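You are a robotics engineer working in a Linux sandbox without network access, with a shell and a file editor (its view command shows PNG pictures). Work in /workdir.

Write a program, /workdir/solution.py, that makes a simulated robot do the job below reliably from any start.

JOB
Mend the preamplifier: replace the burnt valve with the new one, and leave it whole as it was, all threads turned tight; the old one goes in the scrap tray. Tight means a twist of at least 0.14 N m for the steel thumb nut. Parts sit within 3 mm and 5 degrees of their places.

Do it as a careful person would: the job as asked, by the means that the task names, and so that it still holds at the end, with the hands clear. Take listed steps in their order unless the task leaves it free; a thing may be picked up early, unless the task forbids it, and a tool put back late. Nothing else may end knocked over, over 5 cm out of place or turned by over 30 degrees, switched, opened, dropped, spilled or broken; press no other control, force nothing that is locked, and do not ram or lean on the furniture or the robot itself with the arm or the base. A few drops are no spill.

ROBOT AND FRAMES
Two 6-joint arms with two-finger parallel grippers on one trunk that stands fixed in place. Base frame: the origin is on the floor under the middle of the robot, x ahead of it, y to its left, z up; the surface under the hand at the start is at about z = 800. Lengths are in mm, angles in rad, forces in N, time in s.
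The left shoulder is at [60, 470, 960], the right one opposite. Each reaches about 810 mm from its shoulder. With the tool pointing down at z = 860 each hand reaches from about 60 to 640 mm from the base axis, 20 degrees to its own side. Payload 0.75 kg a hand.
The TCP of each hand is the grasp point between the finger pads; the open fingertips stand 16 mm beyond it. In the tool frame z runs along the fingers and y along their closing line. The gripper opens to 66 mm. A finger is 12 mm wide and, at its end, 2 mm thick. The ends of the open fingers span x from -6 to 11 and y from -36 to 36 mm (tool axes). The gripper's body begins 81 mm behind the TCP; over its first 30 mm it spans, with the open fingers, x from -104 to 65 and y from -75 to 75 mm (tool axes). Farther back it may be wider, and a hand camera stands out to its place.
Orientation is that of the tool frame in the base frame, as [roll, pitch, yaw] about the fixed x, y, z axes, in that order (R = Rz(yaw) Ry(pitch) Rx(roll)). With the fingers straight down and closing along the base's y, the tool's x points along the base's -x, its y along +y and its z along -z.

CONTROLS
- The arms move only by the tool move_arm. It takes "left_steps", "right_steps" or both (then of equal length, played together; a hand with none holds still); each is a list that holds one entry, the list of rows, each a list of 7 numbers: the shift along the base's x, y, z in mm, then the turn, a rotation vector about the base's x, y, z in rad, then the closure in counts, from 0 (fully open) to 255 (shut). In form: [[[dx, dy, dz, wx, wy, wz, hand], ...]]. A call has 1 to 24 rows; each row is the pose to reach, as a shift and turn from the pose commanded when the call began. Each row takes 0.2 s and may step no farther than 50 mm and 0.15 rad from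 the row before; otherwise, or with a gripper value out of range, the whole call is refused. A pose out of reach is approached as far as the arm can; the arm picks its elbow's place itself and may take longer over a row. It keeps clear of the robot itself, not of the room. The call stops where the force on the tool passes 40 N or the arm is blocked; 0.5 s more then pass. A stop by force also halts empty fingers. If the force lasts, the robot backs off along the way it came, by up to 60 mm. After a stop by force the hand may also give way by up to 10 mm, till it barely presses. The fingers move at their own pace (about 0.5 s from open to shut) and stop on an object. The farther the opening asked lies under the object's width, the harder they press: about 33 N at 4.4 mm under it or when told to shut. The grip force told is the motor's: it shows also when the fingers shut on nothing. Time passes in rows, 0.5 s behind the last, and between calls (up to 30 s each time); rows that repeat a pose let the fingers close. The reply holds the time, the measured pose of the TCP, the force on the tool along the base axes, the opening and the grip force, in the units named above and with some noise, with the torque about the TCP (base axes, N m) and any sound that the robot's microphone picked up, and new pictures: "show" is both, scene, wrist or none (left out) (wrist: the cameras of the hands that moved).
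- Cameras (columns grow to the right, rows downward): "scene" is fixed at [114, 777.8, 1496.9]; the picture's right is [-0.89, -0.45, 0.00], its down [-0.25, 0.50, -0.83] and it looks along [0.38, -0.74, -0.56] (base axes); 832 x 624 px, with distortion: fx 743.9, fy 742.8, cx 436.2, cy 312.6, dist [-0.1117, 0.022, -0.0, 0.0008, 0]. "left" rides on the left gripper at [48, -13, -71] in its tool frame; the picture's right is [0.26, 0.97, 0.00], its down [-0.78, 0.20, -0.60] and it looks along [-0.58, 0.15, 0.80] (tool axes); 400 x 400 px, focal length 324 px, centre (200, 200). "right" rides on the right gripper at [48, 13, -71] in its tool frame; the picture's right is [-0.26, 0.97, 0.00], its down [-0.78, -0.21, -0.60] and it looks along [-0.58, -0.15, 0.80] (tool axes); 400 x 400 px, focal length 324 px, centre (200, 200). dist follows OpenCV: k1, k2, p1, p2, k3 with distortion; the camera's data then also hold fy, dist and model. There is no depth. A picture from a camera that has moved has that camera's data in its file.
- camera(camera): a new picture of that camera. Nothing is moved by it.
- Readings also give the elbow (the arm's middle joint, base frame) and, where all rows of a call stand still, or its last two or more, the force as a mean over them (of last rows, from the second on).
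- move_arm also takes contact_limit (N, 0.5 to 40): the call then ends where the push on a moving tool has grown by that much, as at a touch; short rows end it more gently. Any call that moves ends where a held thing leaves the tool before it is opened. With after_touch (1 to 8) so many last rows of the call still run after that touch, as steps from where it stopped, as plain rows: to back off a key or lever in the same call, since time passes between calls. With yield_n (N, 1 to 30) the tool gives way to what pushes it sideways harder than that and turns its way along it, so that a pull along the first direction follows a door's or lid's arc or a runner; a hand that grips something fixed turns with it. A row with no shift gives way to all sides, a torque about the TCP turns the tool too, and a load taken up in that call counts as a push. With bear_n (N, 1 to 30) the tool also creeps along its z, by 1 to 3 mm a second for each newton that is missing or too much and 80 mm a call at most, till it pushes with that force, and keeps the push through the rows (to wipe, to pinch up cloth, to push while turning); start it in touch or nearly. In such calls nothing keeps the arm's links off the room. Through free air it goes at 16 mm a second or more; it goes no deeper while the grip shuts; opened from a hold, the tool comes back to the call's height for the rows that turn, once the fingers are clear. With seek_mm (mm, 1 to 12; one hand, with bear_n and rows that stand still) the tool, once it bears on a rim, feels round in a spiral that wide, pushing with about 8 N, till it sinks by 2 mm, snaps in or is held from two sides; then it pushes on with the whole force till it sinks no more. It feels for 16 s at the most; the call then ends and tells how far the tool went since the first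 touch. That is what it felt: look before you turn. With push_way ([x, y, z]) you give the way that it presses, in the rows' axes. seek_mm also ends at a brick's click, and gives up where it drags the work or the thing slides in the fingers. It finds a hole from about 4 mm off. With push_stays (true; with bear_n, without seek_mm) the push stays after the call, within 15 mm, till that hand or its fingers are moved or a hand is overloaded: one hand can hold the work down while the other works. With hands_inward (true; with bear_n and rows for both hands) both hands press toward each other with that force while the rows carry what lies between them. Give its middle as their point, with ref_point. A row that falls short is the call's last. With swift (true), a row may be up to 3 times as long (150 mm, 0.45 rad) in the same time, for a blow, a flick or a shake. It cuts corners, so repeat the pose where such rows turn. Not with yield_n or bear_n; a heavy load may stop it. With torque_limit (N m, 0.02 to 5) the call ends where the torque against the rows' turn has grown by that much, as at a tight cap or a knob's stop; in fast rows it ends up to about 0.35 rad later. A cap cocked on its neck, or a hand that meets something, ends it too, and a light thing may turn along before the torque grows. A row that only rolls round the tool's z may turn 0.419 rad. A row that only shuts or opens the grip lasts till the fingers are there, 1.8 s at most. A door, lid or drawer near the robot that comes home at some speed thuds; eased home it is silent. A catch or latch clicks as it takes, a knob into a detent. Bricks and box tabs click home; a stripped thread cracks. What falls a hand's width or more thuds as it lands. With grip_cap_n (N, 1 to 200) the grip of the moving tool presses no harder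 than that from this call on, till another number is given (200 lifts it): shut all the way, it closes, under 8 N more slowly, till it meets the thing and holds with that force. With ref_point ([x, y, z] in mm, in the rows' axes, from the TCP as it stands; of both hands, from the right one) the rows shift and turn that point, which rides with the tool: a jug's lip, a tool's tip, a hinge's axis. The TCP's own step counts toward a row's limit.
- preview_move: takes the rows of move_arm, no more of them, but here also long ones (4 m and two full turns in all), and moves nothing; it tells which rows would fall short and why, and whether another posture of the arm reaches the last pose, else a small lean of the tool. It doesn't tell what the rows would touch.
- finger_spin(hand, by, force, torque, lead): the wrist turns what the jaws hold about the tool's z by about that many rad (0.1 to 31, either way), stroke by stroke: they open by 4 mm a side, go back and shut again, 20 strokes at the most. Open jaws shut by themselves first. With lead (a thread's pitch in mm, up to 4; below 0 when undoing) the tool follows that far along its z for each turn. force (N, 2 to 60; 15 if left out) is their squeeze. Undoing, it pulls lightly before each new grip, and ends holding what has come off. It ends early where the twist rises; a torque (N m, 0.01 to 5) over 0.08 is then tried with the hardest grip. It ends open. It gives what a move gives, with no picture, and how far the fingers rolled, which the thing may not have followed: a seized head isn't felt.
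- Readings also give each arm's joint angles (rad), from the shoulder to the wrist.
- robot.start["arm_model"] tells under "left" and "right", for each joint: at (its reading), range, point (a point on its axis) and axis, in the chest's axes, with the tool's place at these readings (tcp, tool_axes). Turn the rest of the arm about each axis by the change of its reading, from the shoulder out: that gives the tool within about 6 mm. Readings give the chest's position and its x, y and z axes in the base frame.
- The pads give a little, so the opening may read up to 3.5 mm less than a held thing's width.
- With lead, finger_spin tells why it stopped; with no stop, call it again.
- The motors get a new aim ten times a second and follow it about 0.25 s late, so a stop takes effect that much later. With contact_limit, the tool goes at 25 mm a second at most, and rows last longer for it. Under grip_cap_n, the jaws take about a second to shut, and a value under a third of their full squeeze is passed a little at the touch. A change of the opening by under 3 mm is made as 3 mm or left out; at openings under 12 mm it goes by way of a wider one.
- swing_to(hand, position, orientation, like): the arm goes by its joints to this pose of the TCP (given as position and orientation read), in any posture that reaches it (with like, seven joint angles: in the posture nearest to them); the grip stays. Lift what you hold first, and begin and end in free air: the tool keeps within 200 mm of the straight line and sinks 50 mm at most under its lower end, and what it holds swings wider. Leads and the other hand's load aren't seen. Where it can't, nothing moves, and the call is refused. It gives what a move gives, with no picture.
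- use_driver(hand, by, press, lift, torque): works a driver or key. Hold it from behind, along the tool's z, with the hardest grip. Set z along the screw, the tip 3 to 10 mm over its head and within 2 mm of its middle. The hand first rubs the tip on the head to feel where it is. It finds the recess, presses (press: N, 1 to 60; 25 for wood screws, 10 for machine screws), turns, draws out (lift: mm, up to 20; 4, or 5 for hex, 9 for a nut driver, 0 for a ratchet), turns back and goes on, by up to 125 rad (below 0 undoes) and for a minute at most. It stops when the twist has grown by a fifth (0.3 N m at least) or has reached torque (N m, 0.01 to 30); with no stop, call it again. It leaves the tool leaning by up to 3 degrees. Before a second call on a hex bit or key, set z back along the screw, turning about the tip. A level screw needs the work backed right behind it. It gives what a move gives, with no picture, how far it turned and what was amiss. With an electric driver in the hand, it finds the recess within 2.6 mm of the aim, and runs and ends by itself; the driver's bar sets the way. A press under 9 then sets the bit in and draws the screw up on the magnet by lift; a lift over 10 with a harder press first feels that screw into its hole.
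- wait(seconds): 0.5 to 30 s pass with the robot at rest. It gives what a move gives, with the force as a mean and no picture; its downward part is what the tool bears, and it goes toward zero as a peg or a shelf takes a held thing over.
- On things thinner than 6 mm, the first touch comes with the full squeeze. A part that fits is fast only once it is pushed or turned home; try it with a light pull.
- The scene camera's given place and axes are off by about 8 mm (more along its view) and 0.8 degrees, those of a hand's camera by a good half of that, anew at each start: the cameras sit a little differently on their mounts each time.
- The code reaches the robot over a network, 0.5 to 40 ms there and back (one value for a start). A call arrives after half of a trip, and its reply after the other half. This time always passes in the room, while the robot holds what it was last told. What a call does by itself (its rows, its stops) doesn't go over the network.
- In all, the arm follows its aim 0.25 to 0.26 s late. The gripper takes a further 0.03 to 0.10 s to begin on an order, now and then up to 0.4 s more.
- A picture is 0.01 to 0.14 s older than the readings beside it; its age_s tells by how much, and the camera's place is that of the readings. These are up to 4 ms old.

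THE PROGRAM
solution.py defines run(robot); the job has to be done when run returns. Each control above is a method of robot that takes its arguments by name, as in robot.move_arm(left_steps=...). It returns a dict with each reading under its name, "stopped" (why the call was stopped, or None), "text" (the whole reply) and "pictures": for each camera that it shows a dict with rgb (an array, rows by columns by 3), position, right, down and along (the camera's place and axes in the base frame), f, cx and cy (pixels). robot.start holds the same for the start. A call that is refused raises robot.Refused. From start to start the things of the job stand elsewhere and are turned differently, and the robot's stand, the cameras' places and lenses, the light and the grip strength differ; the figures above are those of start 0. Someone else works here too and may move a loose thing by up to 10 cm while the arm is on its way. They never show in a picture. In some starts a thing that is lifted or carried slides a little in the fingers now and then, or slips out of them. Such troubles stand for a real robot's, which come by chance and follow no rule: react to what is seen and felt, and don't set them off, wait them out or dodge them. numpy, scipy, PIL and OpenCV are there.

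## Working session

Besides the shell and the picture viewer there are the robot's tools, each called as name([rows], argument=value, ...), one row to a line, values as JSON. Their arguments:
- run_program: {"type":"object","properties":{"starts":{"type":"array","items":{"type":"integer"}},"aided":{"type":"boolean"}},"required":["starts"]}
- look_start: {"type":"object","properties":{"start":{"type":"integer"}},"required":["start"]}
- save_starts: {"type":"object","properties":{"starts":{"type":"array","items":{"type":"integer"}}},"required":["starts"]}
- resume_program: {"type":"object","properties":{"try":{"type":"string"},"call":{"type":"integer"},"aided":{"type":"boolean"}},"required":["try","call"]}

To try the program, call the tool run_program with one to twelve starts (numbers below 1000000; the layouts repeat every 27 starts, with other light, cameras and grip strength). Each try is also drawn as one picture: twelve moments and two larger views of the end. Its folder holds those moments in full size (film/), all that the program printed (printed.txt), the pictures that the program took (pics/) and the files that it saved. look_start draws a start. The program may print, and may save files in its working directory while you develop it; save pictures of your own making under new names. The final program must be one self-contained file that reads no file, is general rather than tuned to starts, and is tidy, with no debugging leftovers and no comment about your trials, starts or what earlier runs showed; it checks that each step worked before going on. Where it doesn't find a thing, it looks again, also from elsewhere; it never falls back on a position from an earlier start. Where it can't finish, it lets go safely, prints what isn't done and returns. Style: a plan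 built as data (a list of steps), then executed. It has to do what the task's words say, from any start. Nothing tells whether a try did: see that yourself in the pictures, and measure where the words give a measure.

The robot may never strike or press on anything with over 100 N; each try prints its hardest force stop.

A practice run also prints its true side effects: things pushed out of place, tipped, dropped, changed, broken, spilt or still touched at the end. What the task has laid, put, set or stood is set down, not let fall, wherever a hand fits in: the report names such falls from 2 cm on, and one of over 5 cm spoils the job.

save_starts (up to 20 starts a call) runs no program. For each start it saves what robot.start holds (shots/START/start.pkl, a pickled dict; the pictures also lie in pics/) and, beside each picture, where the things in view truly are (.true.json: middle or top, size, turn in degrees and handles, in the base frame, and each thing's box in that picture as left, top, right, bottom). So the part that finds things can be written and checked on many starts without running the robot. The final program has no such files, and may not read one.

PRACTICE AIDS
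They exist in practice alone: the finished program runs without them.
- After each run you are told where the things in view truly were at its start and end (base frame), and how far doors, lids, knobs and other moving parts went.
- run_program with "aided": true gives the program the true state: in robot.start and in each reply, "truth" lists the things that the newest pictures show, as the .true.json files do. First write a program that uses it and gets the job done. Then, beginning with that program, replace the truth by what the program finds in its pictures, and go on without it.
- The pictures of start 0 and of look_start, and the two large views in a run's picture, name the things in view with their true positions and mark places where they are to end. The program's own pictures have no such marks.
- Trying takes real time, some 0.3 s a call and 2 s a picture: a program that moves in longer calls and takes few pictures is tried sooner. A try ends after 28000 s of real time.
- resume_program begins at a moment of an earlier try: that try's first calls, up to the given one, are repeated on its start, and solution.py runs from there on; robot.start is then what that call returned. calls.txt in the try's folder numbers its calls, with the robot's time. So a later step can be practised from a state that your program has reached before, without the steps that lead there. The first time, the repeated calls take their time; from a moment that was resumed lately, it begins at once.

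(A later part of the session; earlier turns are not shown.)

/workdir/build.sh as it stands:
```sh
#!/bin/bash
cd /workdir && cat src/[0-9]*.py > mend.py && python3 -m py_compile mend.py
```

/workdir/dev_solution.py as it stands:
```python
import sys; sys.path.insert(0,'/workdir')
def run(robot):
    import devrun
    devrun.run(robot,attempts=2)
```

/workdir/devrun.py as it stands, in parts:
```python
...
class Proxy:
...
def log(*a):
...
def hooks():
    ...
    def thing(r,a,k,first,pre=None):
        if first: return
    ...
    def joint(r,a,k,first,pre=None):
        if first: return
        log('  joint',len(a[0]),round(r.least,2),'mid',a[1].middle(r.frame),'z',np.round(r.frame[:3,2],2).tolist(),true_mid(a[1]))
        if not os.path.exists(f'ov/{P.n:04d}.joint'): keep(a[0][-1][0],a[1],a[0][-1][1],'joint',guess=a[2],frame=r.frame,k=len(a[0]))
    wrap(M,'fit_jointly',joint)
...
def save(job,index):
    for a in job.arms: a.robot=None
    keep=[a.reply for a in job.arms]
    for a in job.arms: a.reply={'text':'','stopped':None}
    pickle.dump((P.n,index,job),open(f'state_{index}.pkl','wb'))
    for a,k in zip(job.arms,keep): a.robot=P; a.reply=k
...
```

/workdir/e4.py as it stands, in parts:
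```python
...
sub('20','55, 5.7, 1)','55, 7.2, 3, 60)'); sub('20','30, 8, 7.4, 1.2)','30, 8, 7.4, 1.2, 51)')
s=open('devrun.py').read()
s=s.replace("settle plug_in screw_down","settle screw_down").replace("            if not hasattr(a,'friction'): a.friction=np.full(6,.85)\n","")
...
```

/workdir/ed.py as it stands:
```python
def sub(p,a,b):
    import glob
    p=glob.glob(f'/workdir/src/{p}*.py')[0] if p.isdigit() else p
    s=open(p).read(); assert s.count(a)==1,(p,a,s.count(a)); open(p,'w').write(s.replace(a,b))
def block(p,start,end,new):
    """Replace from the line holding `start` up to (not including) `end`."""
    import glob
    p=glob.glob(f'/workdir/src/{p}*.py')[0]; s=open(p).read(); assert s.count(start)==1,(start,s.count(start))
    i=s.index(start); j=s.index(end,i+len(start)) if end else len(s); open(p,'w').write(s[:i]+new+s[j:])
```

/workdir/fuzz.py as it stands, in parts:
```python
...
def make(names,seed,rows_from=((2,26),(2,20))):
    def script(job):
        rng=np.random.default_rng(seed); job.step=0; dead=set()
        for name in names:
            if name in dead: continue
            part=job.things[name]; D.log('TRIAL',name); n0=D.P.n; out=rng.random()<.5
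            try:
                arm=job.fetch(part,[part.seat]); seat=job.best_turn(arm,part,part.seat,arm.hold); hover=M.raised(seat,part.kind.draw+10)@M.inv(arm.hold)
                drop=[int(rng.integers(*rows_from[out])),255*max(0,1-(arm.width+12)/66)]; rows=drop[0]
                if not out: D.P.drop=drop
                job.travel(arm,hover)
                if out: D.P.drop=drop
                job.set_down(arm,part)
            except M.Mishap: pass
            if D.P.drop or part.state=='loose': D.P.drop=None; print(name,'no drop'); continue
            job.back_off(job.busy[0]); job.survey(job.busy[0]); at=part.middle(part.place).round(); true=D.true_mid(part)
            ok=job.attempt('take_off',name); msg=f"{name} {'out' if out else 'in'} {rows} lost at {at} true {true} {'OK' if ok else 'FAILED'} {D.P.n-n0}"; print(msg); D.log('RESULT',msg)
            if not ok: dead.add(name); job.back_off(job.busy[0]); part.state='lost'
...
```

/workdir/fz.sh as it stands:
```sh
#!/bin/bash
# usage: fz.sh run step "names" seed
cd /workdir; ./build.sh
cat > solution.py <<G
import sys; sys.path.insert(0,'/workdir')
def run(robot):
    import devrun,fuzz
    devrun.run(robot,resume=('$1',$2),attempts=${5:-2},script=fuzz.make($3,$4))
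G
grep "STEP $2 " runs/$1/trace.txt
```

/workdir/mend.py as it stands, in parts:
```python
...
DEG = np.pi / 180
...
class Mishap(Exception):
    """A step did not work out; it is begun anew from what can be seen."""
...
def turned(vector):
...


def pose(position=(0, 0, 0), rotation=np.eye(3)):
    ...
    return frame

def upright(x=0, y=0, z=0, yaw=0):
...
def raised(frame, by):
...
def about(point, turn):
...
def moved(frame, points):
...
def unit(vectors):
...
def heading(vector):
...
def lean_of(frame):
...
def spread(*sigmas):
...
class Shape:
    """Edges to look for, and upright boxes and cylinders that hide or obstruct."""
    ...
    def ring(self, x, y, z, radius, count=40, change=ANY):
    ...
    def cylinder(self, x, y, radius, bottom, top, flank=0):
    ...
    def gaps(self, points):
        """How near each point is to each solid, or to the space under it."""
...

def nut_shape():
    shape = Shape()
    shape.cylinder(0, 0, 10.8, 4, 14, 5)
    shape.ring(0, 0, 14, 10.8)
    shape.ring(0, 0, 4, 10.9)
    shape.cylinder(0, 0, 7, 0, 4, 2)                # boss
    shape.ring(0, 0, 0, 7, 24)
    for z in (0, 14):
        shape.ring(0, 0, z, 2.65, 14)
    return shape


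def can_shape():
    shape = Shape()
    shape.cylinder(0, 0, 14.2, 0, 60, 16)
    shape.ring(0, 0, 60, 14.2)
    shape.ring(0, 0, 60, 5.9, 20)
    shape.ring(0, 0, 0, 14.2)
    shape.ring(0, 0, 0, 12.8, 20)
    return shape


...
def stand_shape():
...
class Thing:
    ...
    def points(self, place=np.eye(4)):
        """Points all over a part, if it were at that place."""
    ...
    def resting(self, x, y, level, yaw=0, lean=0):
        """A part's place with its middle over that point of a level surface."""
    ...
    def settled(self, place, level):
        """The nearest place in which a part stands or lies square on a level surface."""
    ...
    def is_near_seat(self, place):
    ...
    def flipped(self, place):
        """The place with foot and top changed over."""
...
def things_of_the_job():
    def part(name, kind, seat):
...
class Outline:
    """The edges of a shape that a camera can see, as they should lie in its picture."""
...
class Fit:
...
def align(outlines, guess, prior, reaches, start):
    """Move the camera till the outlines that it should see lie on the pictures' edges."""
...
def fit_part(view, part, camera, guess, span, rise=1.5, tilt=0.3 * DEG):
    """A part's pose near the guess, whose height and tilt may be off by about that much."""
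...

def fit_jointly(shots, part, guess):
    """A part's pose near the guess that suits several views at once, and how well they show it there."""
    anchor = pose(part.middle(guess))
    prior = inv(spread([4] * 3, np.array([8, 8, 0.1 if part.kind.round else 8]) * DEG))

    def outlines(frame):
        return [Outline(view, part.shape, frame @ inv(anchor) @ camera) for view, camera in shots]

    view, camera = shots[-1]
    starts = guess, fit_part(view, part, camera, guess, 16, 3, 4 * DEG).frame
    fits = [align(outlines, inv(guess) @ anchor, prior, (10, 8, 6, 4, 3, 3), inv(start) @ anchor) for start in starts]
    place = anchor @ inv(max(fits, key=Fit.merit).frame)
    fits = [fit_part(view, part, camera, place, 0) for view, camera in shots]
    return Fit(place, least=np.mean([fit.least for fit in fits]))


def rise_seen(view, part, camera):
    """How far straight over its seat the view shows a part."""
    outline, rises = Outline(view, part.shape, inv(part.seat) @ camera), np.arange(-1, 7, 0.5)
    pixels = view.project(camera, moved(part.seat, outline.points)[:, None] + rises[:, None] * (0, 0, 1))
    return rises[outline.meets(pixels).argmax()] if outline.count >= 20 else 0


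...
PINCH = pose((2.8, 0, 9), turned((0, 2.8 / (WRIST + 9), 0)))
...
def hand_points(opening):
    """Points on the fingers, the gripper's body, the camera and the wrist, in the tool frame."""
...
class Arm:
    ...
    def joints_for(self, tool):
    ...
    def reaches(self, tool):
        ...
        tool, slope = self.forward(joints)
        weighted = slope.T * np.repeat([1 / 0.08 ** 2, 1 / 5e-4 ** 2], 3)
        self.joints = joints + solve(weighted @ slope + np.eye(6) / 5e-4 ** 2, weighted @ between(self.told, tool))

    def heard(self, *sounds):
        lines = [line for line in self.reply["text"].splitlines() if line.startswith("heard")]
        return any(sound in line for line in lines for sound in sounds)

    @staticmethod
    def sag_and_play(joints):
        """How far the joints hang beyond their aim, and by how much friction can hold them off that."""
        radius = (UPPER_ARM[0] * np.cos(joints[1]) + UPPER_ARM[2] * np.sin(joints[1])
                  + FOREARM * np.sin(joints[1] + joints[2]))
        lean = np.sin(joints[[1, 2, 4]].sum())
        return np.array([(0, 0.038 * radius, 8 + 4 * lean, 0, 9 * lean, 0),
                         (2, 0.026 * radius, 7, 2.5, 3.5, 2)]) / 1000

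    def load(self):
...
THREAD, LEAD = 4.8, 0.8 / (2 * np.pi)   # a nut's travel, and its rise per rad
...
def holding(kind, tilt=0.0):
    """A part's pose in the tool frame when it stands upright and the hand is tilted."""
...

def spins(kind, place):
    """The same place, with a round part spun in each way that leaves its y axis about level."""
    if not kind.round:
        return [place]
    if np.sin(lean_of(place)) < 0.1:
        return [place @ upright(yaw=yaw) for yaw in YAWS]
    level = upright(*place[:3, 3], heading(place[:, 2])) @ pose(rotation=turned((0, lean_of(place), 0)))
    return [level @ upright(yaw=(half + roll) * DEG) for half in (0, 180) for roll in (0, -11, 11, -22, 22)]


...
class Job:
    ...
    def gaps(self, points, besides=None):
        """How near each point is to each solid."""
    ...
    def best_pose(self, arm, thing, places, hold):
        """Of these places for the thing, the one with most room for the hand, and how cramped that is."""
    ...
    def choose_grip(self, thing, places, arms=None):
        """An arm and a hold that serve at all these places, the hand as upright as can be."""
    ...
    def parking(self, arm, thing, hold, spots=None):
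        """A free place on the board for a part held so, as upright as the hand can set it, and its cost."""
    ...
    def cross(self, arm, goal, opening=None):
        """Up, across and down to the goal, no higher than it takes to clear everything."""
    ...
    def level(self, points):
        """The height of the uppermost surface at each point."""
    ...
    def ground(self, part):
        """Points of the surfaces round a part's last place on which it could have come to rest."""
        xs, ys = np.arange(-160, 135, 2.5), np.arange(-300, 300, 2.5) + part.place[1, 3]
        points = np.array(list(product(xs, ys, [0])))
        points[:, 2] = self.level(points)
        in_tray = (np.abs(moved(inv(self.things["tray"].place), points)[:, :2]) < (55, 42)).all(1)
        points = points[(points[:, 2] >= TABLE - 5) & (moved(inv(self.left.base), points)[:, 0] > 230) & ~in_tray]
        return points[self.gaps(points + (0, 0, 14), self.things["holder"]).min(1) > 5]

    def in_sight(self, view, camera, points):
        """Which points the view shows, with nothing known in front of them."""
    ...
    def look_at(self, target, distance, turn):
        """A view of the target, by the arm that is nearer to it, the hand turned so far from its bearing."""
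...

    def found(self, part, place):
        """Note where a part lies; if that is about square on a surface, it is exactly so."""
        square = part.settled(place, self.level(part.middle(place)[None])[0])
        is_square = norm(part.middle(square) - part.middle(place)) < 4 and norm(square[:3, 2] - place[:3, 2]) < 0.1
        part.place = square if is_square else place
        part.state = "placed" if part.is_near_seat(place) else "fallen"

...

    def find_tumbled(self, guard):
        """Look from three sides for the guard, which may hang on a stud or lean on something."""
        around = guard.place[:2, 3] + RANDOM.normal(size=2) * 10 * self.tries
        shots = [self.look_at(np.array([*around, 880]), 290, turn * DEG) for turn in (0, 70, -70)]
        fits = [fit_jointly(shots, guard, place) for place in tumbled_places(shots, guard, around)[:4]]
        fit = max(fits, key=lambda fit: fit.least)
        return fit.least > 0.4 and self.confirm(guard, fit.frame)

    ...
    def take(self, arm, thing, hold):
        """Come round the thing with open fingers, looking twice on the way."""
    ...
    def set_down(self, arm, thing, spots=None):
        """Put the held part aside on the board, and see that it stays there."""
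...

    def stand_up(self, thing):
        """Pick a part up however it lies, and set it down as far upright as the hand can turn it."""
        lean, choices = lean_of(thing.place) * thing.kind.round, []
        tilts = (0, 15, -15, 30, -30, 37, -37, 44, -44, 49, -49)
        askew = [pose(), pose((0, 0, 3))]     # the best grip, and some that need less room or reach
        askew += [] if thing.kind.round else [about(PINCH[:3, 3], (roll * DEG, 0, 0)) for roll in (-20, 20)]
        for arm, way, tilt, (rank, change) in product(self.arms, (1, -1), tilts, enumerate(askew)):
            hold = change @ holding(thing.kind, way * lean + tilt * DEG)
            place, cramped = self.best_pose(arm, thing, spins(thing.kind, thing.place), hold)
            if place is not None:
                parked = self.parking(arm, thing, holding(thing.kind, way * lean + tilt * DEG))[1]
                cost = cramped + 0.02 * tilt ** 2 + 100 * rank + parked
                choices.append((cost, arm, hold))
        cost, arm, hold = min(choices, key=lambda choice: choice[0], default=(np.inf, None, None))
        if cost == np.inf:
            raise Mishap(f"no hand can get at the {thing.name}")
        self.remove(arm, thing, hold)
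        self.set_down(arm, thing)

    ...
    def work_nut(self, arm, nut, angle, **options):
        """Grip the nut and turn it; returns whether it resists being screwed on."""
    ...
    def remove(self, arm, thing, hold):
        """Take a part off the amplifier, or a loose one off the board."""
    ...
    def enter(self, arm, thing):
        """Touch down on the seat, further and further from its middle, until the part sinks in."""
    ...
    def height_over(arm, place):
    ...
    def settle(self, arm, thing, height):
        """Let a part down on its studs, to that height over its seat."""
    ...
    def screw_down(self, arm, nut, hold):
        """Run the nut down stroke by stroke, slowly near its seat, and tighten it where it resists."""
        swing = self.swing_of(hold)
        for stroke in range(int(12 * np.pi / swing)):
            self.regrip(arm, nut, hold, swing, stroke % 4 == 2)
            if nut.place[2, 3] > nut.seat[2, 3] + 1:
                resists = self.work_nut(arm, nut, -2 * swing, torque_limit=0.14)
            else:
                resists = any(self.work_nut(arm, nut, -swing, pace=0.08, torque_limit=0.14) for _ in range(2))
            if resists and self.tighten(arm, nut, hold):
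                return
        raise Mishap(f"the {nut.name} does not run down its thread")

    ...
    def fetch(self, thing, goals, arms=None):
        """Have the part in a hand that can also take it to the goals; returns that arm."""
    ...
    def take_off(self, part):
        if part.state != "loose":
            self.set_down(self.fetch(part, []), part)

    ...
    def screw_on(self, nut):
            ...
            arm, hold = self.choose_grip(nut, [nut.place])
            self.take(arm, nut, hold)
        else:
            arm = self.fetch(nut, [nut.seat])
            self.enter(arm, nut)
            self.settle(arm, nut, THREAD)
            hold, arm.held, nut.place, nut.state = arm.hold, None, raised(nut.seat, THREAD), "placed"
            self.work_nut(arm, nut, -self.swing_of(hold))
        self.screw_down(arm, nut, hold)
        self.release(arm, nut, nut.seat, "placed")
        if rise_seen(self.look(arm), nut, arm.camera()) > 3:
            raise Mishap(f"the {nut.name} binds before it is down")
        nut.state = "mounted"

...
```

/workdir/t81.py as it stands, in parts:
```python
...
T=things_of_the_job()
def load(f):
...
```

```bash
cd /workdir; python3 - <<'E'
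from ed import *
block('20','def nut_shape():','def can_shape','''def nut_shape():
    shape = Shape()
    shape.cylinder(0, 0, 11, 4.3, 14, 5)
    shape.ring(0, 0, 14, 11)
    shape.ring(0, 0, 4.3, 11.1)
    shape.cylinder(0, 0, 7, 0, 4.3, 2)              # boss
    shape.ring(0, 0, 0, 7, 12)
    for z in (0, 14):
        shape.ring(0, 0, z, 2.4, 28)
    return shape


''')
block('30','def fit_jointly','def rise_seen','''def fit_jointly(shots, part, guess, rise=4.0, tilt=8 * DEG):
    """A part's pose near the guess that suits several views at once, and how well they show it there."""
    anchor, rotation = pose(part.middle(guess)), block_diag(guess[:3, :3], guess[:3, :3])
    prior = rotation.T @ inv(spread(4, 4, rise, tilt, tilt, 8 * DEG)) @ rotation
    prior[5, 5] += 1e5 * part.kind.round

    def outlines(frame):
        return [Outline(view, part.shape, frame @ inv(anchor) @ camera) for view, camera in shots]

    view, camera = shots[-1]
    starts = guess, fit_part(view, part, camera, guess, 16, 0.7 * rise, tilt / 2).frame
    fits = [align(outlines, inv(guess) @ anchor, prior, (10, 8, 6, 4, 3, 3), inv(start) @ anchor) for start in starts]
    place = anchor @ inv(max(fits, key=Fit.merit).frame)
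    fits = [fit_part(view, part, camera, place, 0) for view, camera in shots]
    return Fit(place, least=np.mean([fit.least for fit in fits]))


''')
block('50','    def found(self','    def find_tumbled','''    def explain(self, shots, part, guess):
        """A part's pose near the guess: square on the surface under it, unless the views speak against that."""
        free = fit_jointly(shots, part, guess)
        fits, middle = [replace(free, least=free.least - 0.1)], part.middle(free.frame)
        square = part.settled(free.frame, self.level(middle[None])[0])
        if norm(part.middle(square) - middle) < 12:
            fits.append(fit_jointly(shots, part, square, 0.1, 0.1 * DEG))
        return max(fits, key=lambda fit: fit.least)

    def confirm(self, part, place):
        """Look closely from three sides; True if the part is there, either way up."""
        fits, shots = [Fit(place), Fit(part.flipped(place))][:1 + part.kind.round], []
        for turn in np.array([0, -100, 100, -50, 50, 150]) * DEG:
            middle = part.middle(fits[0].frame)
            view, camera = self.look_at(middle, 150 if part.kind.round else 250, turn)
            if not part.kind.round or part.is_near_seat(place) or self.in_sight(view, camera, middle[None] + (0, 0, 6)):
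                shots.append((view, camera))
                fits = sorted((self.explain(shots, part, fit.frame) for fit in fits), key=lambda fit: -fit.least)
                if fits[0].least < 0.27 or len(shots) == 3:
                    break
        if len(shots) > 1 and fits[0].least > (0.38 if part.kind.round else 0.48):
            part.place = fits[0].frame
            part.state = "placed" if part.is_near_seat(part.place) else "fallen"
        return part.state != "lost"

''')
sub('50','np.arange(-160, 135, 2.5)','np.arange(-160, 133, 2.5)')
sub('50','''            else:
                resists = any(self.work_nut(arm, nut, -swing, pace=0.08, torque_limit=0.14) for _ in range(2))
''','''            else:   # short turns first, as the torque limit misses a resistance that is there from the start
                turns = [0.12] * 4 + [swing - 0.24] * 2
                resists = any(self.work_nut(arm, nut, -turn, pace=0.08, torque_limit=0.14) for turn in turns)
''')
sub('50','''            self.take(arm, nut, hold)
        else:
            arm = self.fetch(nut, [nut.seat])
            self.enter(arm, nut)
            self.settle(arm, nut, THREAD)
''','''            self.take(arm, nut, hold)
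            nut.place = nut.seat
        else:
            arm = self.fetch(nut, [nut.seat])
            self.enter(arm, nut)
            self.settle(arm, nut, THREAD)
            if self.height_over(arm, nut.seat) < THREAD - 2.7:
                arm.hold = nut.flipped(arm.hold)
                raise Mishap(f"the thread does not catch, so the {nut.name} is upside down")
''')
sub('devrun.py',"        for a in job.arms:\n            a.robot=P\n","        for a in job.arms:\n            a.robot=P; d=np.abs(np.delete(robot.start[a.side+'_joint angles'],2)-a.joints).max()\n            if d>0.004: print('RESUME MISMATCH',a.side,round(d,3))\n")
sub('devrun.py',"log('  joint',len(a[0]),","log('  joint','sq' if len(a)>3 else '  ',len(a[0]),")
sub('devrun.py',"guess=a[2],frame=r.frame,k=len(a[0]))","guess=a[2],frame=r.frame,k=len(a[0]),things=JOB.things)")
E
./build.sh; cat > t84.py <<'E'
from t81 import *
import mend as M
p=T['left nut']; job=Job.__new__(Job); job.things={k:T[k] for k in ('amplifier','bench','guard','can')}
for seq in ((811,814,817),(856,858,861),(784,787,790),(801,803),(749,751,754)):
    L=[load(f'runs/054_start9/ov/{n:04d}.joint') for n in seq]; place=L[0][0]['guess']; fits=[Fit(place),Fit(p.flipped(place))]; shots=[]
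    for d,v in L:
        shots.append((v,d['cam'])); fits=sorted((job.explain(shots,p,f.frame) for f in fits),key=lambda f:-f.least)
        print(d['n'],[(round(float(f.least),2),p.middle(f.frame).round().tolist(),round(lean_of(f.frame)/DEG)) for f in fits])
E
python3 t84.py
```

```text
811 [(0.66, [-89.0, 116.0, 822.0], 180), (0.45, [-91.0, 116.0, 822.0], 0)]
814 [(0.73, [-89.0, 117.0, 822.0], 180), (0.34, [-90.0, 116.0, 820.0], 4)]
817 [(0.73, [-89.0, 117.0, 822.0], 180), (0.45, [-90.0, 116.0, 822.0], 0)]
856 [(0.66, [-57.0, 183.0, 825.0], 179), (0.64, [-58.0, 183.0, 822.0], 0)]
858 [(0.7, [-56.0, 184.0, 822.0], 180), (0.43, [-56.0, 184.0, 819.0], 10)]
861 [(0.73, [-56.0, 184.0, 822.0], 180), (0.45, [-56.0, 185.0, 819.0], 13)]
784 [(0.45, [-54.0, 73.0, 860.0], 90), (0.29, [-58.0, 78.0, 860.0], 90)]
787 [(0.25, [-54.0, 72.0, 860.0], 90), (0.21, [-54.0, 83.0, 860.0], 90)]
790 [(0.31, [-54.0, 73.0, 860.0], 90), (0.28, [-50.0, 73.0, 849.0], 85)]
801 [(0.22, [108.0, -20.0, 921.0], 87), (0.07, [109.0, -11.0, 923.0], 93)]
803 [(0.09, [117.0, -6.0, 922.0], 91), (0.07, [109.0, -21.0, 919.0], 87)]
749 [(0.38, [-14.0, 66.0, 953.0], 90), (0.32, [-14.0, 70.0, 953.0], 90)]
751 [(0.29, [-14.0, 70.0, 953.0], 90), (0.24, [-14.0, 66.0, 952.0], 90)]
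754 [(0.17, [-9.0, 60.0, 953.0], 90), (0.16, [-9.0, 66.0, 953.0], 90)]
```

```bash
cd /workdir; ./fz.sh 045_start0 9 "['left nut','right nut']*5" 11 2
```

```text
 443   640 STEP 9 put_on left nut
```

resume_program(try="045_start0", call=443, aided=true)

```text
start 0: the program ran to its end; ended at 706 s after 36 calls; force stops 0; side effects: none; picture: runs/055_start0/film.png
truly, at the start (base frame, mm): valve guard middle [440.0, 115.0, 933.0], turned -90.0 degrees; tall valve middle [440.0, 165.0, 898.0], turned -90.0 degrees; tall valve middle [440.0, 65.0, 898.0], turned -90.0 degrees; new valve middle [360.0, -95.0, 846.0], turned 90.0 degrees; screening can middle [440.0, 115.0, 891.0], turned -90.0 degrees; steel thumb nut middle [440.0, 205.0, 949.0], turned -90.0 degrees; steel thumb nut middle [440.0, 25.0, 949.0], turned -90.0 degrees; burnt valve middle [440.0, 115.0, 889.0], turned -90.0 degrees; scrap tray top [450.0, -124.0, 819.0], turned 130.0 degrees; preamplifier chassis middle [464.0, 115.0, 884.0], turned -90.0 degrees; scrap tray middle [450.0, -124.0, 828.0], turned 130.0 degrees; repair board middle [430.0, 145.0, 813.0], turned -90.0 degrees
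truly, at the end (base frame, mm): valve guard middle [446.0, 113.0, 933.0], turned -89.0 degrees; screening can middle [447.0, 113.0, 891.0], turned -91.0 degrees; steel thumb nut middle [384.0, 295.0, 822.0], turned 82.0 degrees; steel thumb nut middle [388.0, 429.0, 822.0], turned 67.0 degrees; burnt valve middle [454.0, -134.0, 829.0], turned -121.0 degrees; repair board middle [430.0, 145.0, 813.0], turned -90.0 degrees; preamplifier chassis middle [471.0, 113.0, 884.0], turned -89.0 degrees; preamplifier leaflet middle [690.0, 281.0, 933.0], turned -88.0 degrees; loan card middle [630.0, 550.0, 801.0], turned -180.0 degrees; map sheet middle [400.0, -580.0, 800.0], its own corners [[505.0, -431.0, 800.0], [295.0, -431.0, 800.0], [295.0, -728.0, 800.0], [505.0, -728.0, 800.0]], 100% lying open; scrap tray middle [450.0, -124.0, 828.0], turned 130.0 degrees
RESUME MISMATCH right 0.006
g); D.log('RESULT',msg)
                                                                            ^^^^
UnboundLocalError: cannot access local variable 'rows' where it is not associated with a value

calls 479 time 705.8 real 66
```

```bash
cd /workdir; cut -c1-200 runs/055_start0/trace.txt | head -50; sed -n '/STEP 9/,/STEP 10/p' runs/045_start0/trace.txt | head -12 | cut -c1-170
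```

```text
 443   640 TRIAL left nut
 446   649   thing 0.87 99 [ 3.1  5.7  0.6  0.  -0.  -0. ] mid [-57.6 190.8 823.1] lean 0 
 448   651   thing 0.0 0 [ 0.  0.  0. -0.  0.  0.] mid [-57.6 190.8 823.1] lean 0 
 448   651 MISHAP the left nut is not where it was
 453   659   sight left 0.85 626 [-0.3 -1.2  0.3 -0.   0.   0.3] at [ -35.6   -2.1 1074.9]
 455   663   sight left 0.7 432 [ 0.4  0.3  0.  -0.   0.   0. ] at [-103.9  187.1 1006.9]
 455   663   likely 2.0 [([38.0, 202.0, 822.0], 0)] [([41.0, 201.0, 822.0], 0), ([-53.0, 317.0, 822.0], 0)]
 457   668   joint    1 0.87 mid [ 38.8 202.8 824. ] z [-0.05, 0.01, 1.0] [([41.0, 201.0, 822.0], 0), ([-53.0, 317.0, 822.0], 0)]
 457   668   joint sq 1 0.78 mid [ 39.3 202.7 822. ] z [-0.0, -0.0, 1.0] [([41.0, 201.0, 822.0], 0), ([-53.0, 317.0, 822.0], 0)]
 457   668   joint    1 0.6 mid [ 40.5 202.8 823.4] z [0.21, 0.01, -0.98] [([41.0, 201.0, 822.0], 0), ([-53.0, 317.0, 822.0], 0)]
 457   668   joint sq 1 0.33 mid [ 39.3 202.7 822. ] z [0.0, 0.0, -1.0] [([41.0, 201.0, 822.0], 0), ([-53.0, 317.0, 822.0], 0)]
 459   674   sight left 0.69 217 [-0.4  0.6 -0.1  0.  -0.  -0. ] at [ 41.9 209.2 907.8]
 459   674   joint    2 0.74 mid [ 39.6 202.1 821.8] z [-0.04, 0.04, 1.0] [([41.0, 201.0, 822.0], 0), ([-53.0, 317.0, 822.0], 0)]
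 459   674   joint sq 2 0.72 mid [ 39.5 202.5 822. ] z [-0.0, 0.0, 1.0] [([41.0, 201.0, 822.0], 0), ([-53.0, 317.0, 822.0], 0)]
 459   674   joint    2 0.46 mid [ 41.3 202.2 822. ] z [0.23, 0.0, -0.97] [([41.0, 201.0, 822.0], 0), ([-53.0, 317.0, 822.0], 0)]
 459   674   joint sq 2 0.3 mid [ 39.9 202.2 822. ] z [0.0, 0.0, -1.0] [([41.0, 201.0, 822.0], 0), ([-53.0, 317.0, 822.0], 0)]
 462   684   joint    3 0.67 mid [ 39.7 202.2 822. ] z [-0.06, 0.05, 1.0] [([41.0, 201.0, 822.0], 0), ([-53.0, 317.0, 822.0], 0)]
 462   684   joint sq 3 0.71 mid [ 39.4 202.5 822. ] z [-0.0, 0.0, 1.0] [([41.0, 201.0, 822.0], 0), ([-53.0, 317.0, 822.0], 0)]
 462   684   joint    3 0.41 mid [ 41.  202.1 822.7] z [0.26, -0.07, -0.96] [([41.0, 201.0, 822.0], 0), ([-53.0, 317.0, 822.0], 0)]
 462   684   joint sq 3 0.26 mid [ 39.9 202.3 822. ] z [0.0, 0.0, -1.0] [([41.0, 201.0, 822.0], 0), ([-53.0, 317.0, 822.0], 0)]
 464   689   thing 0.81 98 [-0.8  1.   0.7  0.5 -0.7  0. ] mid [ 38.5 203.5 822.7] lean 1 [([41.0, 201.0, 822.0], 0), ([-53.0, 317.0, 822.0], 0)]
 466   690   thing 0.86 98 [-0.5 -0.   0.3 -0.1  0.2  0. ] mid [ 38.1 203.5 823. ] lean 1 [([41.0, 201.0, 822.0], 0), ([-53.0, 317.0, 822.0], 0)]
 468   693   trim [-0.8 -0.9  2.1 -0.1 -0.2  0. ] -> [ 0.1  0.6 -0.3  0.   0.1  0.4] 1 True
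 469   694   take left nut left pinch [ 37.7 204.2 827.7] yaw -15 tilt 1 [-5.4  1.5 -0.2] 31.0 [([484.0, 315.0, 822.0], 52.0, 0), ([388.0, 429.0, 822.0], 67.0, 0)]
 470   695   shut left nut left pinch [ 38.1 204.  827.7] yaw -15 tilt 1 [ 1.3 -0.6  1.2] 19.6 
 471   696   lift left nut left pinch [ 37.6 204.1 846.8] yaw -15 tilt 1 [ 1.3 -1.5 -6.7] 19.6 
 473   700   slide 0.67 [ 0.1  0.  -0.4 -0.   0.2  0. ] err (array([ 2.7, -1.1, -0.8]), 1)
 478   706   release left nut left pinch [-61.7 183.9 848.8] yaw 15 tilt 0 [ 2.4 -0.8 -7.2] 31.5 
 479   706   thing 0.87 98 [-0.3 -0.5  0.8  0.  -0.   0. ] mid [-62.1 184.  822.8] lean 0 
 479   706   set_down left nut left pinch [-62.1 184.  848.8] yaw 15 tilt 0 [ 2.4 -0.8 -7.2] 31.5 [([384.0, 295.0, 822.0], 82.0, 0), ([388.0, 429.0, 822.0], 67.0, 0)]
 479   706 Traceback (most recent call last):
  File "/workdir/devrun.py", line 168, in run
    if script: script(job); index=until=-1
               ~~~~~~^^^^^
  File "/workdir/fuzz.py", line 18, in script
    ok=job.attempt('take_off',name); msg=f"{name} {'out' if out else 'in'} {rows} lost at {at} true {true} {'OK' if ok else 'FAILED'} {D.P.n-n0}"; print(msg); D.log('RESULT',msg)
                                                                            ^^^^
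UnboundLocalError: cannot access local variable 'rows' where it is not associated with a value

 443   640 STEP 9 put_on left nut
 446   649   thing 0.54 85 [ 2.6  6.2  0.3  0.  -0.   0. ] mid [-58.1 191.4 822.8] lean 0 
 448   651   thing 0.0 0 [ 0.  0.  0. -0.  0.  0.] mid [-58.1 191.4 822.8] lean 0 
 448   651 MISHAP the left nut is not where it was
 453   659   sight left 0.84 620 [-0.1 -1.3  0.4 -0.   0.   0.3] at [ -35.5   -1.7 1074.5]
 455   663   sight left 0.72 351 [ 0.   0.3  0.2 -0.  -0.   0.1] at [ -89.   195.8 1017.3]
 455   663   likely 2.3 [([125.0, -18.0, 826.0], 90)] [([40.0, 202.0, 822.0], 0), ([-53.0, 317.0, 822.0], 0)]
 457   670   thing 0.16 100 [ 1.1  7.8 -0.1  0.2 -0.1  0.4] mid [143.8  76.1 848.7] lean 89 [([40.0, 202.0, 822.0], 0), ([-53.0, 317.0, 822.0], 0)]
 457   670   thing 0.17 101 [ 3.3  6.6  0.1  0.2 -0.1  0.5] mid [145.9  74.9 849. ] lean 91 [([40.0, 202.0, 822.0], 0), ([-53.0, 317.0, 822.0], 0)]
 459   675   likely 2.2 [([155.0, 360.0, 849.0], 90)] [([40.0, 202.0, 822.0], 0), ([-53.0, 317.0, 822.0], 0)]
 461   682   thing 0.23 105 [ 8.3 -5.2  0.4 -0.2 -0.2  0.9] mid [167.9 357.7 849.4] lean 89 [([40.0, 202.0, 822.0], 0), ([-53.0, 317.0, 822.0], 0)]
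 461   682   thing 0.15 99 [ 0.7  3.8  0.  -0.1 -0.1 -0.2] mid [160.2 366.6 849. ] lean 91 [([40.0, 202.0, 822.0], 0), ([-53.0, 317.0, 822.0], 0)]
```

```bash
cd /workdir; python3 - <<'E'
from ed import *
sub('fuzz.py',"out=rng.random()<.5\n","out=rng.random()<.5; rows=None\n")
sub('devrun.py',"if d>0.004:","if d>0.01:")
E
./fz.sh 045_start0 9 "['left nut','right nut']*6" 11 2
```

```text
 443   640 STEP 9 put_on left nut
```

resume_program(try="045_start0", call=443, aided=true)

```text
start 0: the program ran to its end; ended at 1264 s after 342 calls; force stops 0; side effects: none; picture: runs/056_start0/film.png
truly, at the start (base frame, mm): valve guard middle [440.0, 115.0, 933.0], turned -90.0 degrees; tall valve middle [440.0, 165.0, 898.0], turned -90.0 degrees; tall valve middle [440.0, 65.0, 898.0], turned -90.0 degrees; new valve middle [360.0, -95.0, 846.0], turned 90.0 degrees; screening can middle [440.0, 115.0, 891.0], turned -90.0 degrees; steel thumb nut middle [440.0, 205.0, 949.0], turned -90.0 degrees; steel thumb nut middle [440.0, 25.0, 949.0], turned -90.0 degrees; burnt valve middle [440.0, 115.0, 889.0], turned -90.0 degrees; scrap tray top [450.0, -124.0, 819.0], turned 130.0 degrees; preamplifier chassis middle [464.0, 115.0, 884.0], turned -90.0 degrees; scrap tray middle [450.0, -124.0, 828.0], turned 130.0 degrees; repair board middle [430.0, 145.0, 813.0], turned -90.0 degrees
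truly, at the end (base frame, mm): valve guard middle [446.0, 113.0, 933.0], turned -89.0 degrees; tall valve middle [446.0, 163.0, 898.0], turned -89.0 degrees; tall valve middle [447.0, 63.0, 898.0], turned -89.0 degrees; new valve middle [447.0, 113.0, 889.0], turned 121.0 degrees; screening can middle [447.0, 113.0, 891.0], turned -91.0 degrees; steel thumb nut middle [469.0, 245.0, 822.0], turned 124.0 degrees; steel thumb nut middle [446.0, 184.0, 949.0], turned 31.0 degrees; burnt valve middle [454.0, -134.0, 829.0], turned -121.0 degrees; scrap tray top [450.0, -124.0, 819.0], turned 130.0 degrees; preamplifier chassis middle [471.0, 113.0, 884.0], turned -89.0 degrees; repair board middle [430.0, 145.0, 813.0], turned -90.0 degrees; scrap tray middle [450.0, -124.0, 828.0], turned 130.0 degrees; map sheet middle [400.0, -580.0, 800.0], its own corners [[505.0, -431.0, 800.0], [295.0, -431.0, 800.0], [295.0, -728.0, 800.0], [505.0, -728.0, 800.0]], 100% lying open; preamplifier leaflet middle [690.0, 281.0, 933.0], turned -88.0 degrees
left nut out None lost at [-59. 190. 823.] true [([41.0, 201.0, 822.0], 0), ([-53.0, 317.0, 822.0], 0)] OK 40
take_off right nut: no hand can get at the right nut
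take_off right nut: no hand can get at the right nut
right nut out 12 lost at [  0. 121. 979.] true [([-58.0, 183.0, 822.0], 0), ([1.0, 71.0, 949.0], 23)] FAILED 54
left nut out 12 lost at [ -2. 152. 965.] true [([3.0, 148.0, 822.0], 0), ([1.0, 71.0, 949.0], 23)] OK 53
left nut out 9 lost at [ -0. 150. 970.] true [([3.0, 148.0, 822.0], 0), ([1.0, 71.0, 949.0], 23)] OK 53
left nut out 18 lost at [-47. 176. 928.] true [([-31.0, 168.0, 822.0], 0), ([1.0, 71.0, 949.0], 23)] OK 48
left nut out 15 lost at [-21. 162. 945.] true [([-7.0, 153.0, 822.0], 0), ([1.0, 71.0, 949.0], 23)] OK 51
take_off left nut: no hand can get at the left nut
take_off left nut: no hand can get at the left nut
left nut in 24 lost at [ -4. 139. 980.] true [([25.0, 132.0, 822.0], 180), ([1.0, 71.0, 949.0], 23)] FAILED 37
DONE
calls 785 time 1264.0 real 614
```

```bash
cd /workdir; cat t76.py; grep -E "joint|MISHAP|RESULT" runs/056_start0/trace.txt | sed 's/\[(\[.*//' | awk '$1>480 && $1<560 || $1>745' | cut -c1-120 | tail -60
```

```text
import pickle,numpy as np
import mend as M
from mend import *
np.set_printoptions(precision=1,suppress=True,linewidth=200)
n,i,job=pickle.load(open('runs/037_start13/state_6.pkl','rb'))
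job.things=pickle.load(open('runs/041_start13/ov/0487.search','rb'))['things']; job.tries=0
v=job.things['new valve']; v.place=pickle.load(open('runs/041_start13/ov/0495.pkl','rb'))['frame']; print(v.place, v.middle(v.place))
for arm in job.arms:
  for way in (1,-1):
    for tilt in (0,30,-30,44,-44):
        hold=holding(v.kind,way*lean_of(v.place)+tilt*DEG)
        for k,place in enumerate(spins(v.kind,v.place)):
            tool=place@inv(hold)
            if lean_of(tool)>120*DEG:
                g=job.gaps(moved(tool,hand_points(30)),v); print(arm.side,way,tilt,k,round(lean_of(tool)/DEG),arm.reaches(raised(tool,4)),g.min().round(1),g.min(0).argmin(),round(job.parking(arm,v,hold)[1]) if job.parking(arm,v,hold)[0] is not None else None)
print([(t.name,len(t.shape.boxes),len(t.shape.cylinders)) for t in job.obstacles(v)])
 506   750   joint    1 0.29 mid [  6.   69.4 951.4] z [-0.83, 0.55, 0.02] 
 506   750   joint sq 1 0.27 mid [  5.5  69.6 953. ] z [-0.83, 0.56, -0.0] 
 506   750   joint    1 0.28 mid [  6.6  69.8 950.4] z [0.88, -0.47, 0.0] 
 506   750   joint sq 1 0.28 mid [  6.2  70.4 953. ] z [0.86, -0.5, -0.0] 
 508   755   joint    2 0.2 mid [  4.5  70.3 954.3] z [0.87, -0.49, -0.0] 
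 508   755   joint sq 2 0.22 mid [  4.4  70.3 953. ] z [0.87, -0.49, -0.0] 
 508   755   joint    2 0.28 mid [  5.   69.6 953.6] z [-0.81, 0.58, 0.0] 
 508   755   joint sq 2 0.29 mid [  5.1  69.5 953. ] z [-0.81, 0.58, 0.0] 
 511   765   joint    3 0.26 mid [  4.6  69.9 950.5] z [-0.79, 0.62, 0.03] 
 511   765   joint sq 3 0.25 mid [  4.4  68.9 953. ] z [-0.79, 0.61, 0.0] 
 511   765   joint    3 0.22 mid [  4.3  70.  952.9] z [0.88, -0.48, 0.0] 
 511   765   joint sq 3 0.22 mid [  4.3  70.1 953. ] z [0.88, -0.48, 0.0] 
 513   771   joint    1 0.19 mid [ 30.5  69.9 953.9] z [0.3, 0.95, -0.04] 
 513   771   joint    1 0.12 mid [ 31.8  74.  953.9] z [-0.3, -0.95, 0.05] 
 515   773   joint    1 0.04 mid [110.5  87.3 871.3] z [-0.3, -0.95, -0.02] 
 515   773   joint    1 0.05 mid [109.5  84.6 871.5] z [0.27, 0.96, -0.01] 
 523   797   joint    1 0.21 mid [ 24.7 -35.5 955.2] z [1.0, 0.01, -0.03] 
 523   797   joint sq 1 0.23 mid [ 24.5 -36.7 953. ] z [1.0, -0.08, 0.0] 
 523   797   joint    1 0.23 mid [ 21.4 -33.8 952.5] z [-1.0, 0.0, 0.07] 
 523   797   joint sq 1 0.17 mid [ 22.  -32.4 953. ] z [-1.0, 0.0, 0.0] 
 525   799   joint    1 0.3 mid [  6.6  41.5 951.3] z [-0.8, 0.55, -0.23] 
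 525   799   joint sq 1 0.18 mid [  7.7  43.4 953. ] z [-0.82, 0.58, 0.0] 
 525   799   joint    1 0.21 mid [  7.6  42.5 950.6] z [0.86, -0.49, 0.13] 
 525   799   joint sq 1 0.19 mid [  7.1  44.3 953. ] z [0.86, -0.52, 0.0] 
 527   800   joint    1 0.64 mid [  1.8  72.8 948.5] z [-0.17, 0.05, 0.98] 
 527   800   joint sq 1 0.45 mid [  0.2  73.2 949. ] z [-0.0, 0.0, 1.0] 
 527   800   joint    1 0.55 mid [  2.2  72.7 947.6] z [0.21, -0.05, -0.98] 
 527   800   joint sq 1 0.35 mid [  0.3  73.2 949. ] z [0.0, -0.0, -1.0] 
 529   806   joint    2 0.53 mid [  2.1  72.6 948. ] z [-0.2, 0.04, 0.98] 
 529   806   joint sq 2 0.4 mid [  1.   72.9 949. ] z [-0.0, 0.0, 1.0] 
 529   806   joint    2 0.52 mid [  2.1  72.6 947.9] z [0.22, -0.03, -0.98] 
 529   806   joint sq 2 0.44 mid [  1.  73. 949.] z [0.0, -0.0, -1.0] 
 532   816   joint    3 0.48 mid [  1.4  72.5 949.8] z [0.06, -0.13, -0.99] 
 532   816   joint sq 3 0.43 mid [  1.   72.9 949. ] z [0.0, -0.0, -1.0] 
 532   816   joint    3 0.49 mid [  0.9  71.5 948.6] z [-0.04, 0.22, 0.97] 
 532   816   joint sq 3 0.36 mid [  0.9  72.9 949. ] z [-0.0, 0.0, 1.0] 
 532   816 MISHAP no hand can get at the right nut
 537   824 MISHAP no hand can get at the right nut
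 537   824 RESULT right nut out 12 lost at [  0. 121. 979.] true 
 554   853 MISHAP DEV DROP
 756  1207 MISHAP DEV DROP
 763  1216   joint    1 0.16 mid [  5.1  94.7 954.8] z [-0.01, 0.03, 1.0] 
 763  1216   joint sq 1 0.04 mid [  3.7  97.9 948.8] z [-0.0, 0.0, 1.0] 
 763  1216   joint    1 0.09 mid [  5.5  94.7 955. ] z [-0.03, -0.03, -1.0] 
 763  1216   joint sq 1 0.04 mid [  4.   97.9 948.8] z [0.0, 0.0, -1.0] 
 767  1222   joint    1 0.71 mid [ 24.  132.  824.5] z [0.03, -0.03, -1.0] 
 767  1222   joint sq 1 0.58 mid [ 24.9 132.  822. ] z [0.0, 0.0, -1.0] 
 767  1222   joint    1 0.57 mid [ 23.1 132.2 823.5] z [-0.05, 0.03, 1.0] 
 767  1222   joint sq 1 0.47 mid [ 23.6 132.2 822. ] z [-0.0, 0.0, 1.0] 
 770  1228   joint    2 0.71 mid [ 25.2 132.  822.2] z [0.01, -0.0, -1.0] 
 770  1228   joint sq 2 0.67 mid [ 25.1 132.  822. ] z [0.0, 0.0, -1.0] 
 770  1228   joint    2 0.38 mid [ 25.2 131.3 822.1] z [-0.03, 0.09, 1.0] 
 770  1228   joint sq 2 0.4 mid [ 25.  131.9 822. ] z [-0.0, 0.0, 1.0] 
 777  1250   joint    3 0.74 mid [ 25.1 132.1 822.2] z [0.01, 0.02, -1.0] 
 777  1250   joint sq 3 0.71 mid [ 25. 132. 822.] z [-0.0, 0.0, -1.0] 
 777  1250   joint    3 0.41 mid [ 25.2 131.2 821.8] z [-0.02, 0.09, 1.0] 
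 777  1250   joint sq 3 0.39 mid [ 25.  131.9 822. ] z [-0.0, 0.0, 1.0] 
 777  1250 MISHAP no hand can get at the left nut
 782  1260 MISHAP no hand can get at the left nut
 782  1260 RESULT left nut in 24 lost at [ -4. 139. 980.] true 
```

```bash
cd /workdir; cat > off.py <<'E'
import pickle,numpy as np
import mend as M
from mend import *
np.set_printoptions(precision=1,suppress=True,linewidth=200)
def state(run,step):
    n,i,job=pickle.load(open(f'runs/{run}/state_{step}.pkl','rb')); T=things_of_the_job()
    for t in job.things.values():
        if t.name in T: t.shape=T[t.name].shape; t.kind=T[t.name].kind
    job.tries=0; job.things.setdefault('stand',Thing('stand',stand_shape(),job.left.base)); return job
E
cat > t85.py <<'E'
from off import *
job=state('045_start0',9); v=job.things['right nut']; v.state='fallen'
z=unit(np.array([-.04,.22,.97])); R=turned(np.cross((0,0,1),z)); v.place=pose((0.9,71.5,948.6),R)@upright(z=-7)
print(lean_of(v.place)/DEG, v.place[:3,3])
for arm in job.arms[:1]:
  for way in (1,-1):
    for tilt in (0,15,-15,30,-30):
        hold=holding(v.kind,way*lean_of(v.place)+tilt*DEG)
        for k,place in enumerate(spins(v.kind,v.place)):
            tool=place@inv(hold)
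            if lean_of(tool)>120*DEG and k%5==0:
                g=job.gaps(moved(tool,hand_points(31)),v); print(arm.side,way,tilt,k,round(lean_of(tool)/DEG),round(heading(-tool[:,0])/DEG),arm.reaches(raised(tool,4)),g.min().round(1),g.min(0).argmin(),job.parking(arm,v,hold)[1],arm.joints_for(tool)/DEG)
E
python3 t85.py
```

```text
12.870420027211498 [  1.2  70.  941.8]
left 1 0 0 179 100 True 4.4 25 141.893792986804 [ 36.9  25.7  72.4  -1.6  82.2 136.6]
left 1 0 5 153 -80 True 3.0 21 141.893792986804 [ 28.5  14.6  93.7  23.4  56.5 -62.8]
left 1 15 0 164 100 True 3.3 25 165.22154952184985 [ 40.9  35.4  57.4 -10.9  99.3 140. ]
left 1 15 5 138 -80 True 2.7 25 165.22154952184985 [ 23.3  11.9 103.7  45.9  48.6 -84.3]
left 1 -15 0 166 100 True 3.9 21 122.89895940788767 [ 32.2  18.3  85.4  10.2  66.6 128.2]
left 1 -15 5 168 -80 True 3.7 21 122.89895940788767 [ 33.6  20.1  81.9   7.7  69.8 -49.2]
left 1 30 0 149 100 True 2.7 25 215.86473501969886 [ 44.1  48.1  38.4 -20.6 117.8 138.3]
left 1 30 5 123 -80 True 3.1 25 215.86473501969886 [  18.7   12.7  111.6   71.9   49.3 -110.1]
left 1 -30 0 151 100 True 3.4 25 138.0727495710014 [ 27.   13.5  96.7  27.3  54.1 113. ]
left 1 -30 5 177 -80 True 4.2 25 138.0727495710014 [ 38.1  28.2  68.4  -3.4  85.8 -42. ]
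left -1 0 0 155 100 True 3.6 21 134.65096195231598 [ 28.5  14.6  93.7  21.8  57.2 118.1]
left -1 0 5 179 -80 True 4.5 25 134.65096195231598 [ 36.9  25.7  72.4  -0.5  81.1 -43.5]
left -1 15 0 170 100 True 4.1 21 125.97698055015167 [ 33.6  20.1  81.9   6.5  70.8 131.2]
left -1 15 5 164 -80 True 3.5 21 125.97698055015167 [ 32.2  18.3  85.4  11.5  65.7 -52.3]
left -1 -15 0 140 100 True 3.4 25 142.98729124130455 [ 23.3  11.9 103.7  43.9  48.8  97.1]
left -1 -15 5 166 -80 True 3.7 25 142.98729124130455 [ 40.9  35.4  57.4  -9.9  98.1 -39.9]
left -1 30 0 175 100 True 4.0 25 147.20649165989926 [ 38.1  28.2  68.4  -4.4  86.9 138. ]
left -1 30 5 149 -80 True 2.9 21 147.20649165989926 [ 27.   13.5  96.7  29.1  53.5 -68.1]
left -1 -30 0 125 100 True 4.0 25 148.2710025906959 [ 18.7  12.7 111.6  69.9  48.8  71.1]
left -1 -30 5 151 -80 True 3.3 25 148.2710025906959 [ 44.1  48.1  38.4 -19.4 116.6 -41.2]
```

```bash
cd /workdir; python3 - <<'E'
from ed import *
sub('50','''def spins(kind, place):''','''def holds(kind, tilt):
    """The best grip with the hand tilted so, and then some that need less room or reach."""
    best = holding(kind, tilt)
    if kind.round:
        others = [holding(replace(kind, pinch=part * kind.height), tilt) for part in (0.65, 0.33)]
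    else:
        others = [about(PINCH[:3, 3], (roll * DEG, 0, 0)) @ best for roll in (-20, 20)]
    return [best, pose((0, 0, 3)) @ best, *others]


def spins(kind, place):''')
block('50','    def stand_up(self','    @staticmethod\n    def swing_of','''    def rescue_grip(self, thing):
        """The arm and the hold that take a part however it lies, and can set it down most nearly upright."""
        lean, choices = lean_of(thing.place) * thing.kind.round, []
        for arm, way, tilt in product(self.arms, (1, -1), (0, 15, -15, 30, -30, 37, -37, 44, -44, 49, -49)):
            for rank, hold in enumerate(holds(thing.kind, way * lean + tilt * DEG)):
                cost = self.best_pose(arm, thing, spins(thing.kind, thing.place), hold)[1] + 0.02 * tilt ** 2 + 100 * rank
                if cost < min((choice[0] for choice in choices), default=np.inf):
                    choices.append((cost + self.parking(arm, thing, hold)[1], arm, hold))
        cost, arm, hold = min(choices, key=lambda choice: choice[0], default=(np.inf, None, None))
        if cost == np.inf:
            raise Mishap(f"no hand can get at the {thing.name}")
        return arm, hold

    def stand_up(self, thing):
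        """Move a fallen part to the open board, and see anew how it lies there."""
        arm, hold = self.rescue_grip(thing)
        self.remove(arm, thing, hold)
        self.set_down(arm, thing)
        thing.state = "lost"
        self.confirm(thing, thing.place)

''')
sub('50','''        if part.state != "loose":
            self.set_down(self.fetch(part, []), part)''','''        if part.state != "loose":
            self.set_down(self.fetch(part, []), part)''')
E
./build.sh; cat > t86.py <<'E'
from off import *
import sys,time
rng=np.random.default_rng(0)
for run,step,name in eval(sys.argv[1]):
    job=state(run,step); v=job.things[name]; v.state='fallen'; g=job.ground(v); res={}; t0=time.time()
    w=np.exp(-norm(g[:,:2]-((0,130) if 'nut' in name else (-60,0) if 'burnt' not in name else (-70,-60)),axis=1)/50); w/=w.sum()
    k=0
    while k<int(sys.argv[2]):
        x,y,z=g[rng.choice(len(g),p=w)]; lean=rng.choice([0,90,180] if 'nut' in name else [0,90,90,90,90] if name=='can' else [90])
        v.place=v.resting(x,y,z,rng.uniform(0,7),lean*DEG); P=v.points(v.place)
        if (job.gaps(P+(0,0,1.5),v).min()<=0.01) or np.abs(job.level(v.middle(v.place)[None]+np.array([[6,0,0],[-6,0,0],[0,6,0],[0,-6,0]]))-z).max()>2: continue
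        k+=1
        try:
            if lean==0 and job.choose_grip(v,[v.place])[0]: r='direct'
            else:
                arm,hold=job.rescue_grip(v); r='to%d'%round(lean_of(job.parking(arm,v,hold)[0])/DEG)
        except Mishap: r='FAIL'; print('   fail',name,(float(x),float(y),float(z)),lean,round(heading(v.place[:,2])/DEG))
        res[(int(lean),r)]=res.get((int(lean),r),0)+1
    print(run,name,sorted(res.items()),round(time.time()-t0))
E
(python3 t86.py "[('045_start0',9,'left nut'),('045_start0',7,'can')]" 40 > o1.txt &  python3 t86.py "[('045_start0',6,'new valve'),('045_start18',9,'left nut')]" 40 > o2.txt; wait); cat o1.txt o2.txt
```

```text
   fail left nut (2.5, 387.64205668331095, 800.0) 90 15
   fail left nut (52.5, 57.642056683310955, 859.4) 180 -16
   fail left nut (100.0, 102.64205668331095, 859.4) 90 -175
   fail left nut (40.0, 60.142056683310955, 859.4) 90 -148
045_start0 left nut [((0, 'direct'), 15), ((90, 'FAIL'), 3), ((90, 'to8'), 4), ((90, 'to90'), 4), ((180, 'FAIL'), 1), ((180, 'to180'), 1), ((180, 'to90'), 12)] 47
   fail can (-70.0, 105.87306728514864, 815.0) 90 -109
   fail can (-5.0, -26.626932714851364, 859.4) 90 -40
   fail can (-20.0, -4.126932714851364, 859.4) 90 56
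045_start0 can [((0, 'direct'), 6), ((90, 'FAIL'), 3), ((90, 'to0'), 7), ((90, 'to8'), 14), ((90, 'to90'), 10)] 53
   fail new valve (2.5, -132.5, 815.0) 90 6
   fail new valve (17.5, 27.5, 859.4) 90 13
   fail new valve (-20.0, -85.0, 859.4) 90 70
   fail new valve (-67.5, 35.0, 815.0) 90 80
   fail new valve (-72.5, 30.0, 815.0) 90 42
   fail new valve (-65.0, -27.5, 815.0) 90 -65
   fail new valve (-57.5, 2.5, 815.0) 90 93
   fail new valve (-2.5, -30.0, 859.4) 90 10
   fail new valve (-75.0, 7.5, 815.0) 90 173
   fail new valve (30.0, -60.0, 859.4) 90 91
   fail new valve (15.0, -10.0, 859.4) 90 58
045_start0 new valve [((90, 'FAIL'), 11), ((90, 'to0'), 1), ((90, 'to8'), 15), ((90, 'to90'), 13)] 105
   fail left nut (120.0, 115.73885827603956, 815.0) 0 0
   fail left nut (37.5, 63.238858276039565, 859.4) 0 0
   fail left nut (-65.0, 95.73885827603956, 815.0) 90 -90
   fail left nut (125.0, 100.73885827603956, 815.0) 90 26
   fail left nut (130.0, -96.76114172396044, 815.0) 90 -47
045_start18 left nut [((0, 'FAIL'), 2), ((0, 'direct'), 12), ((90, 'FAIL'), 3), ((90, 'to8'), 7), ((90, 'to90'), 2), ((180, 'to180'), 2), ((180, 'to90'), 12)] 75
```

```bash
cd /workdir; sed -i 's/attempts=2/attempts=4/' dev_solution.py; cp dev_solution.py solution.py
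```

```text
(no output)
```

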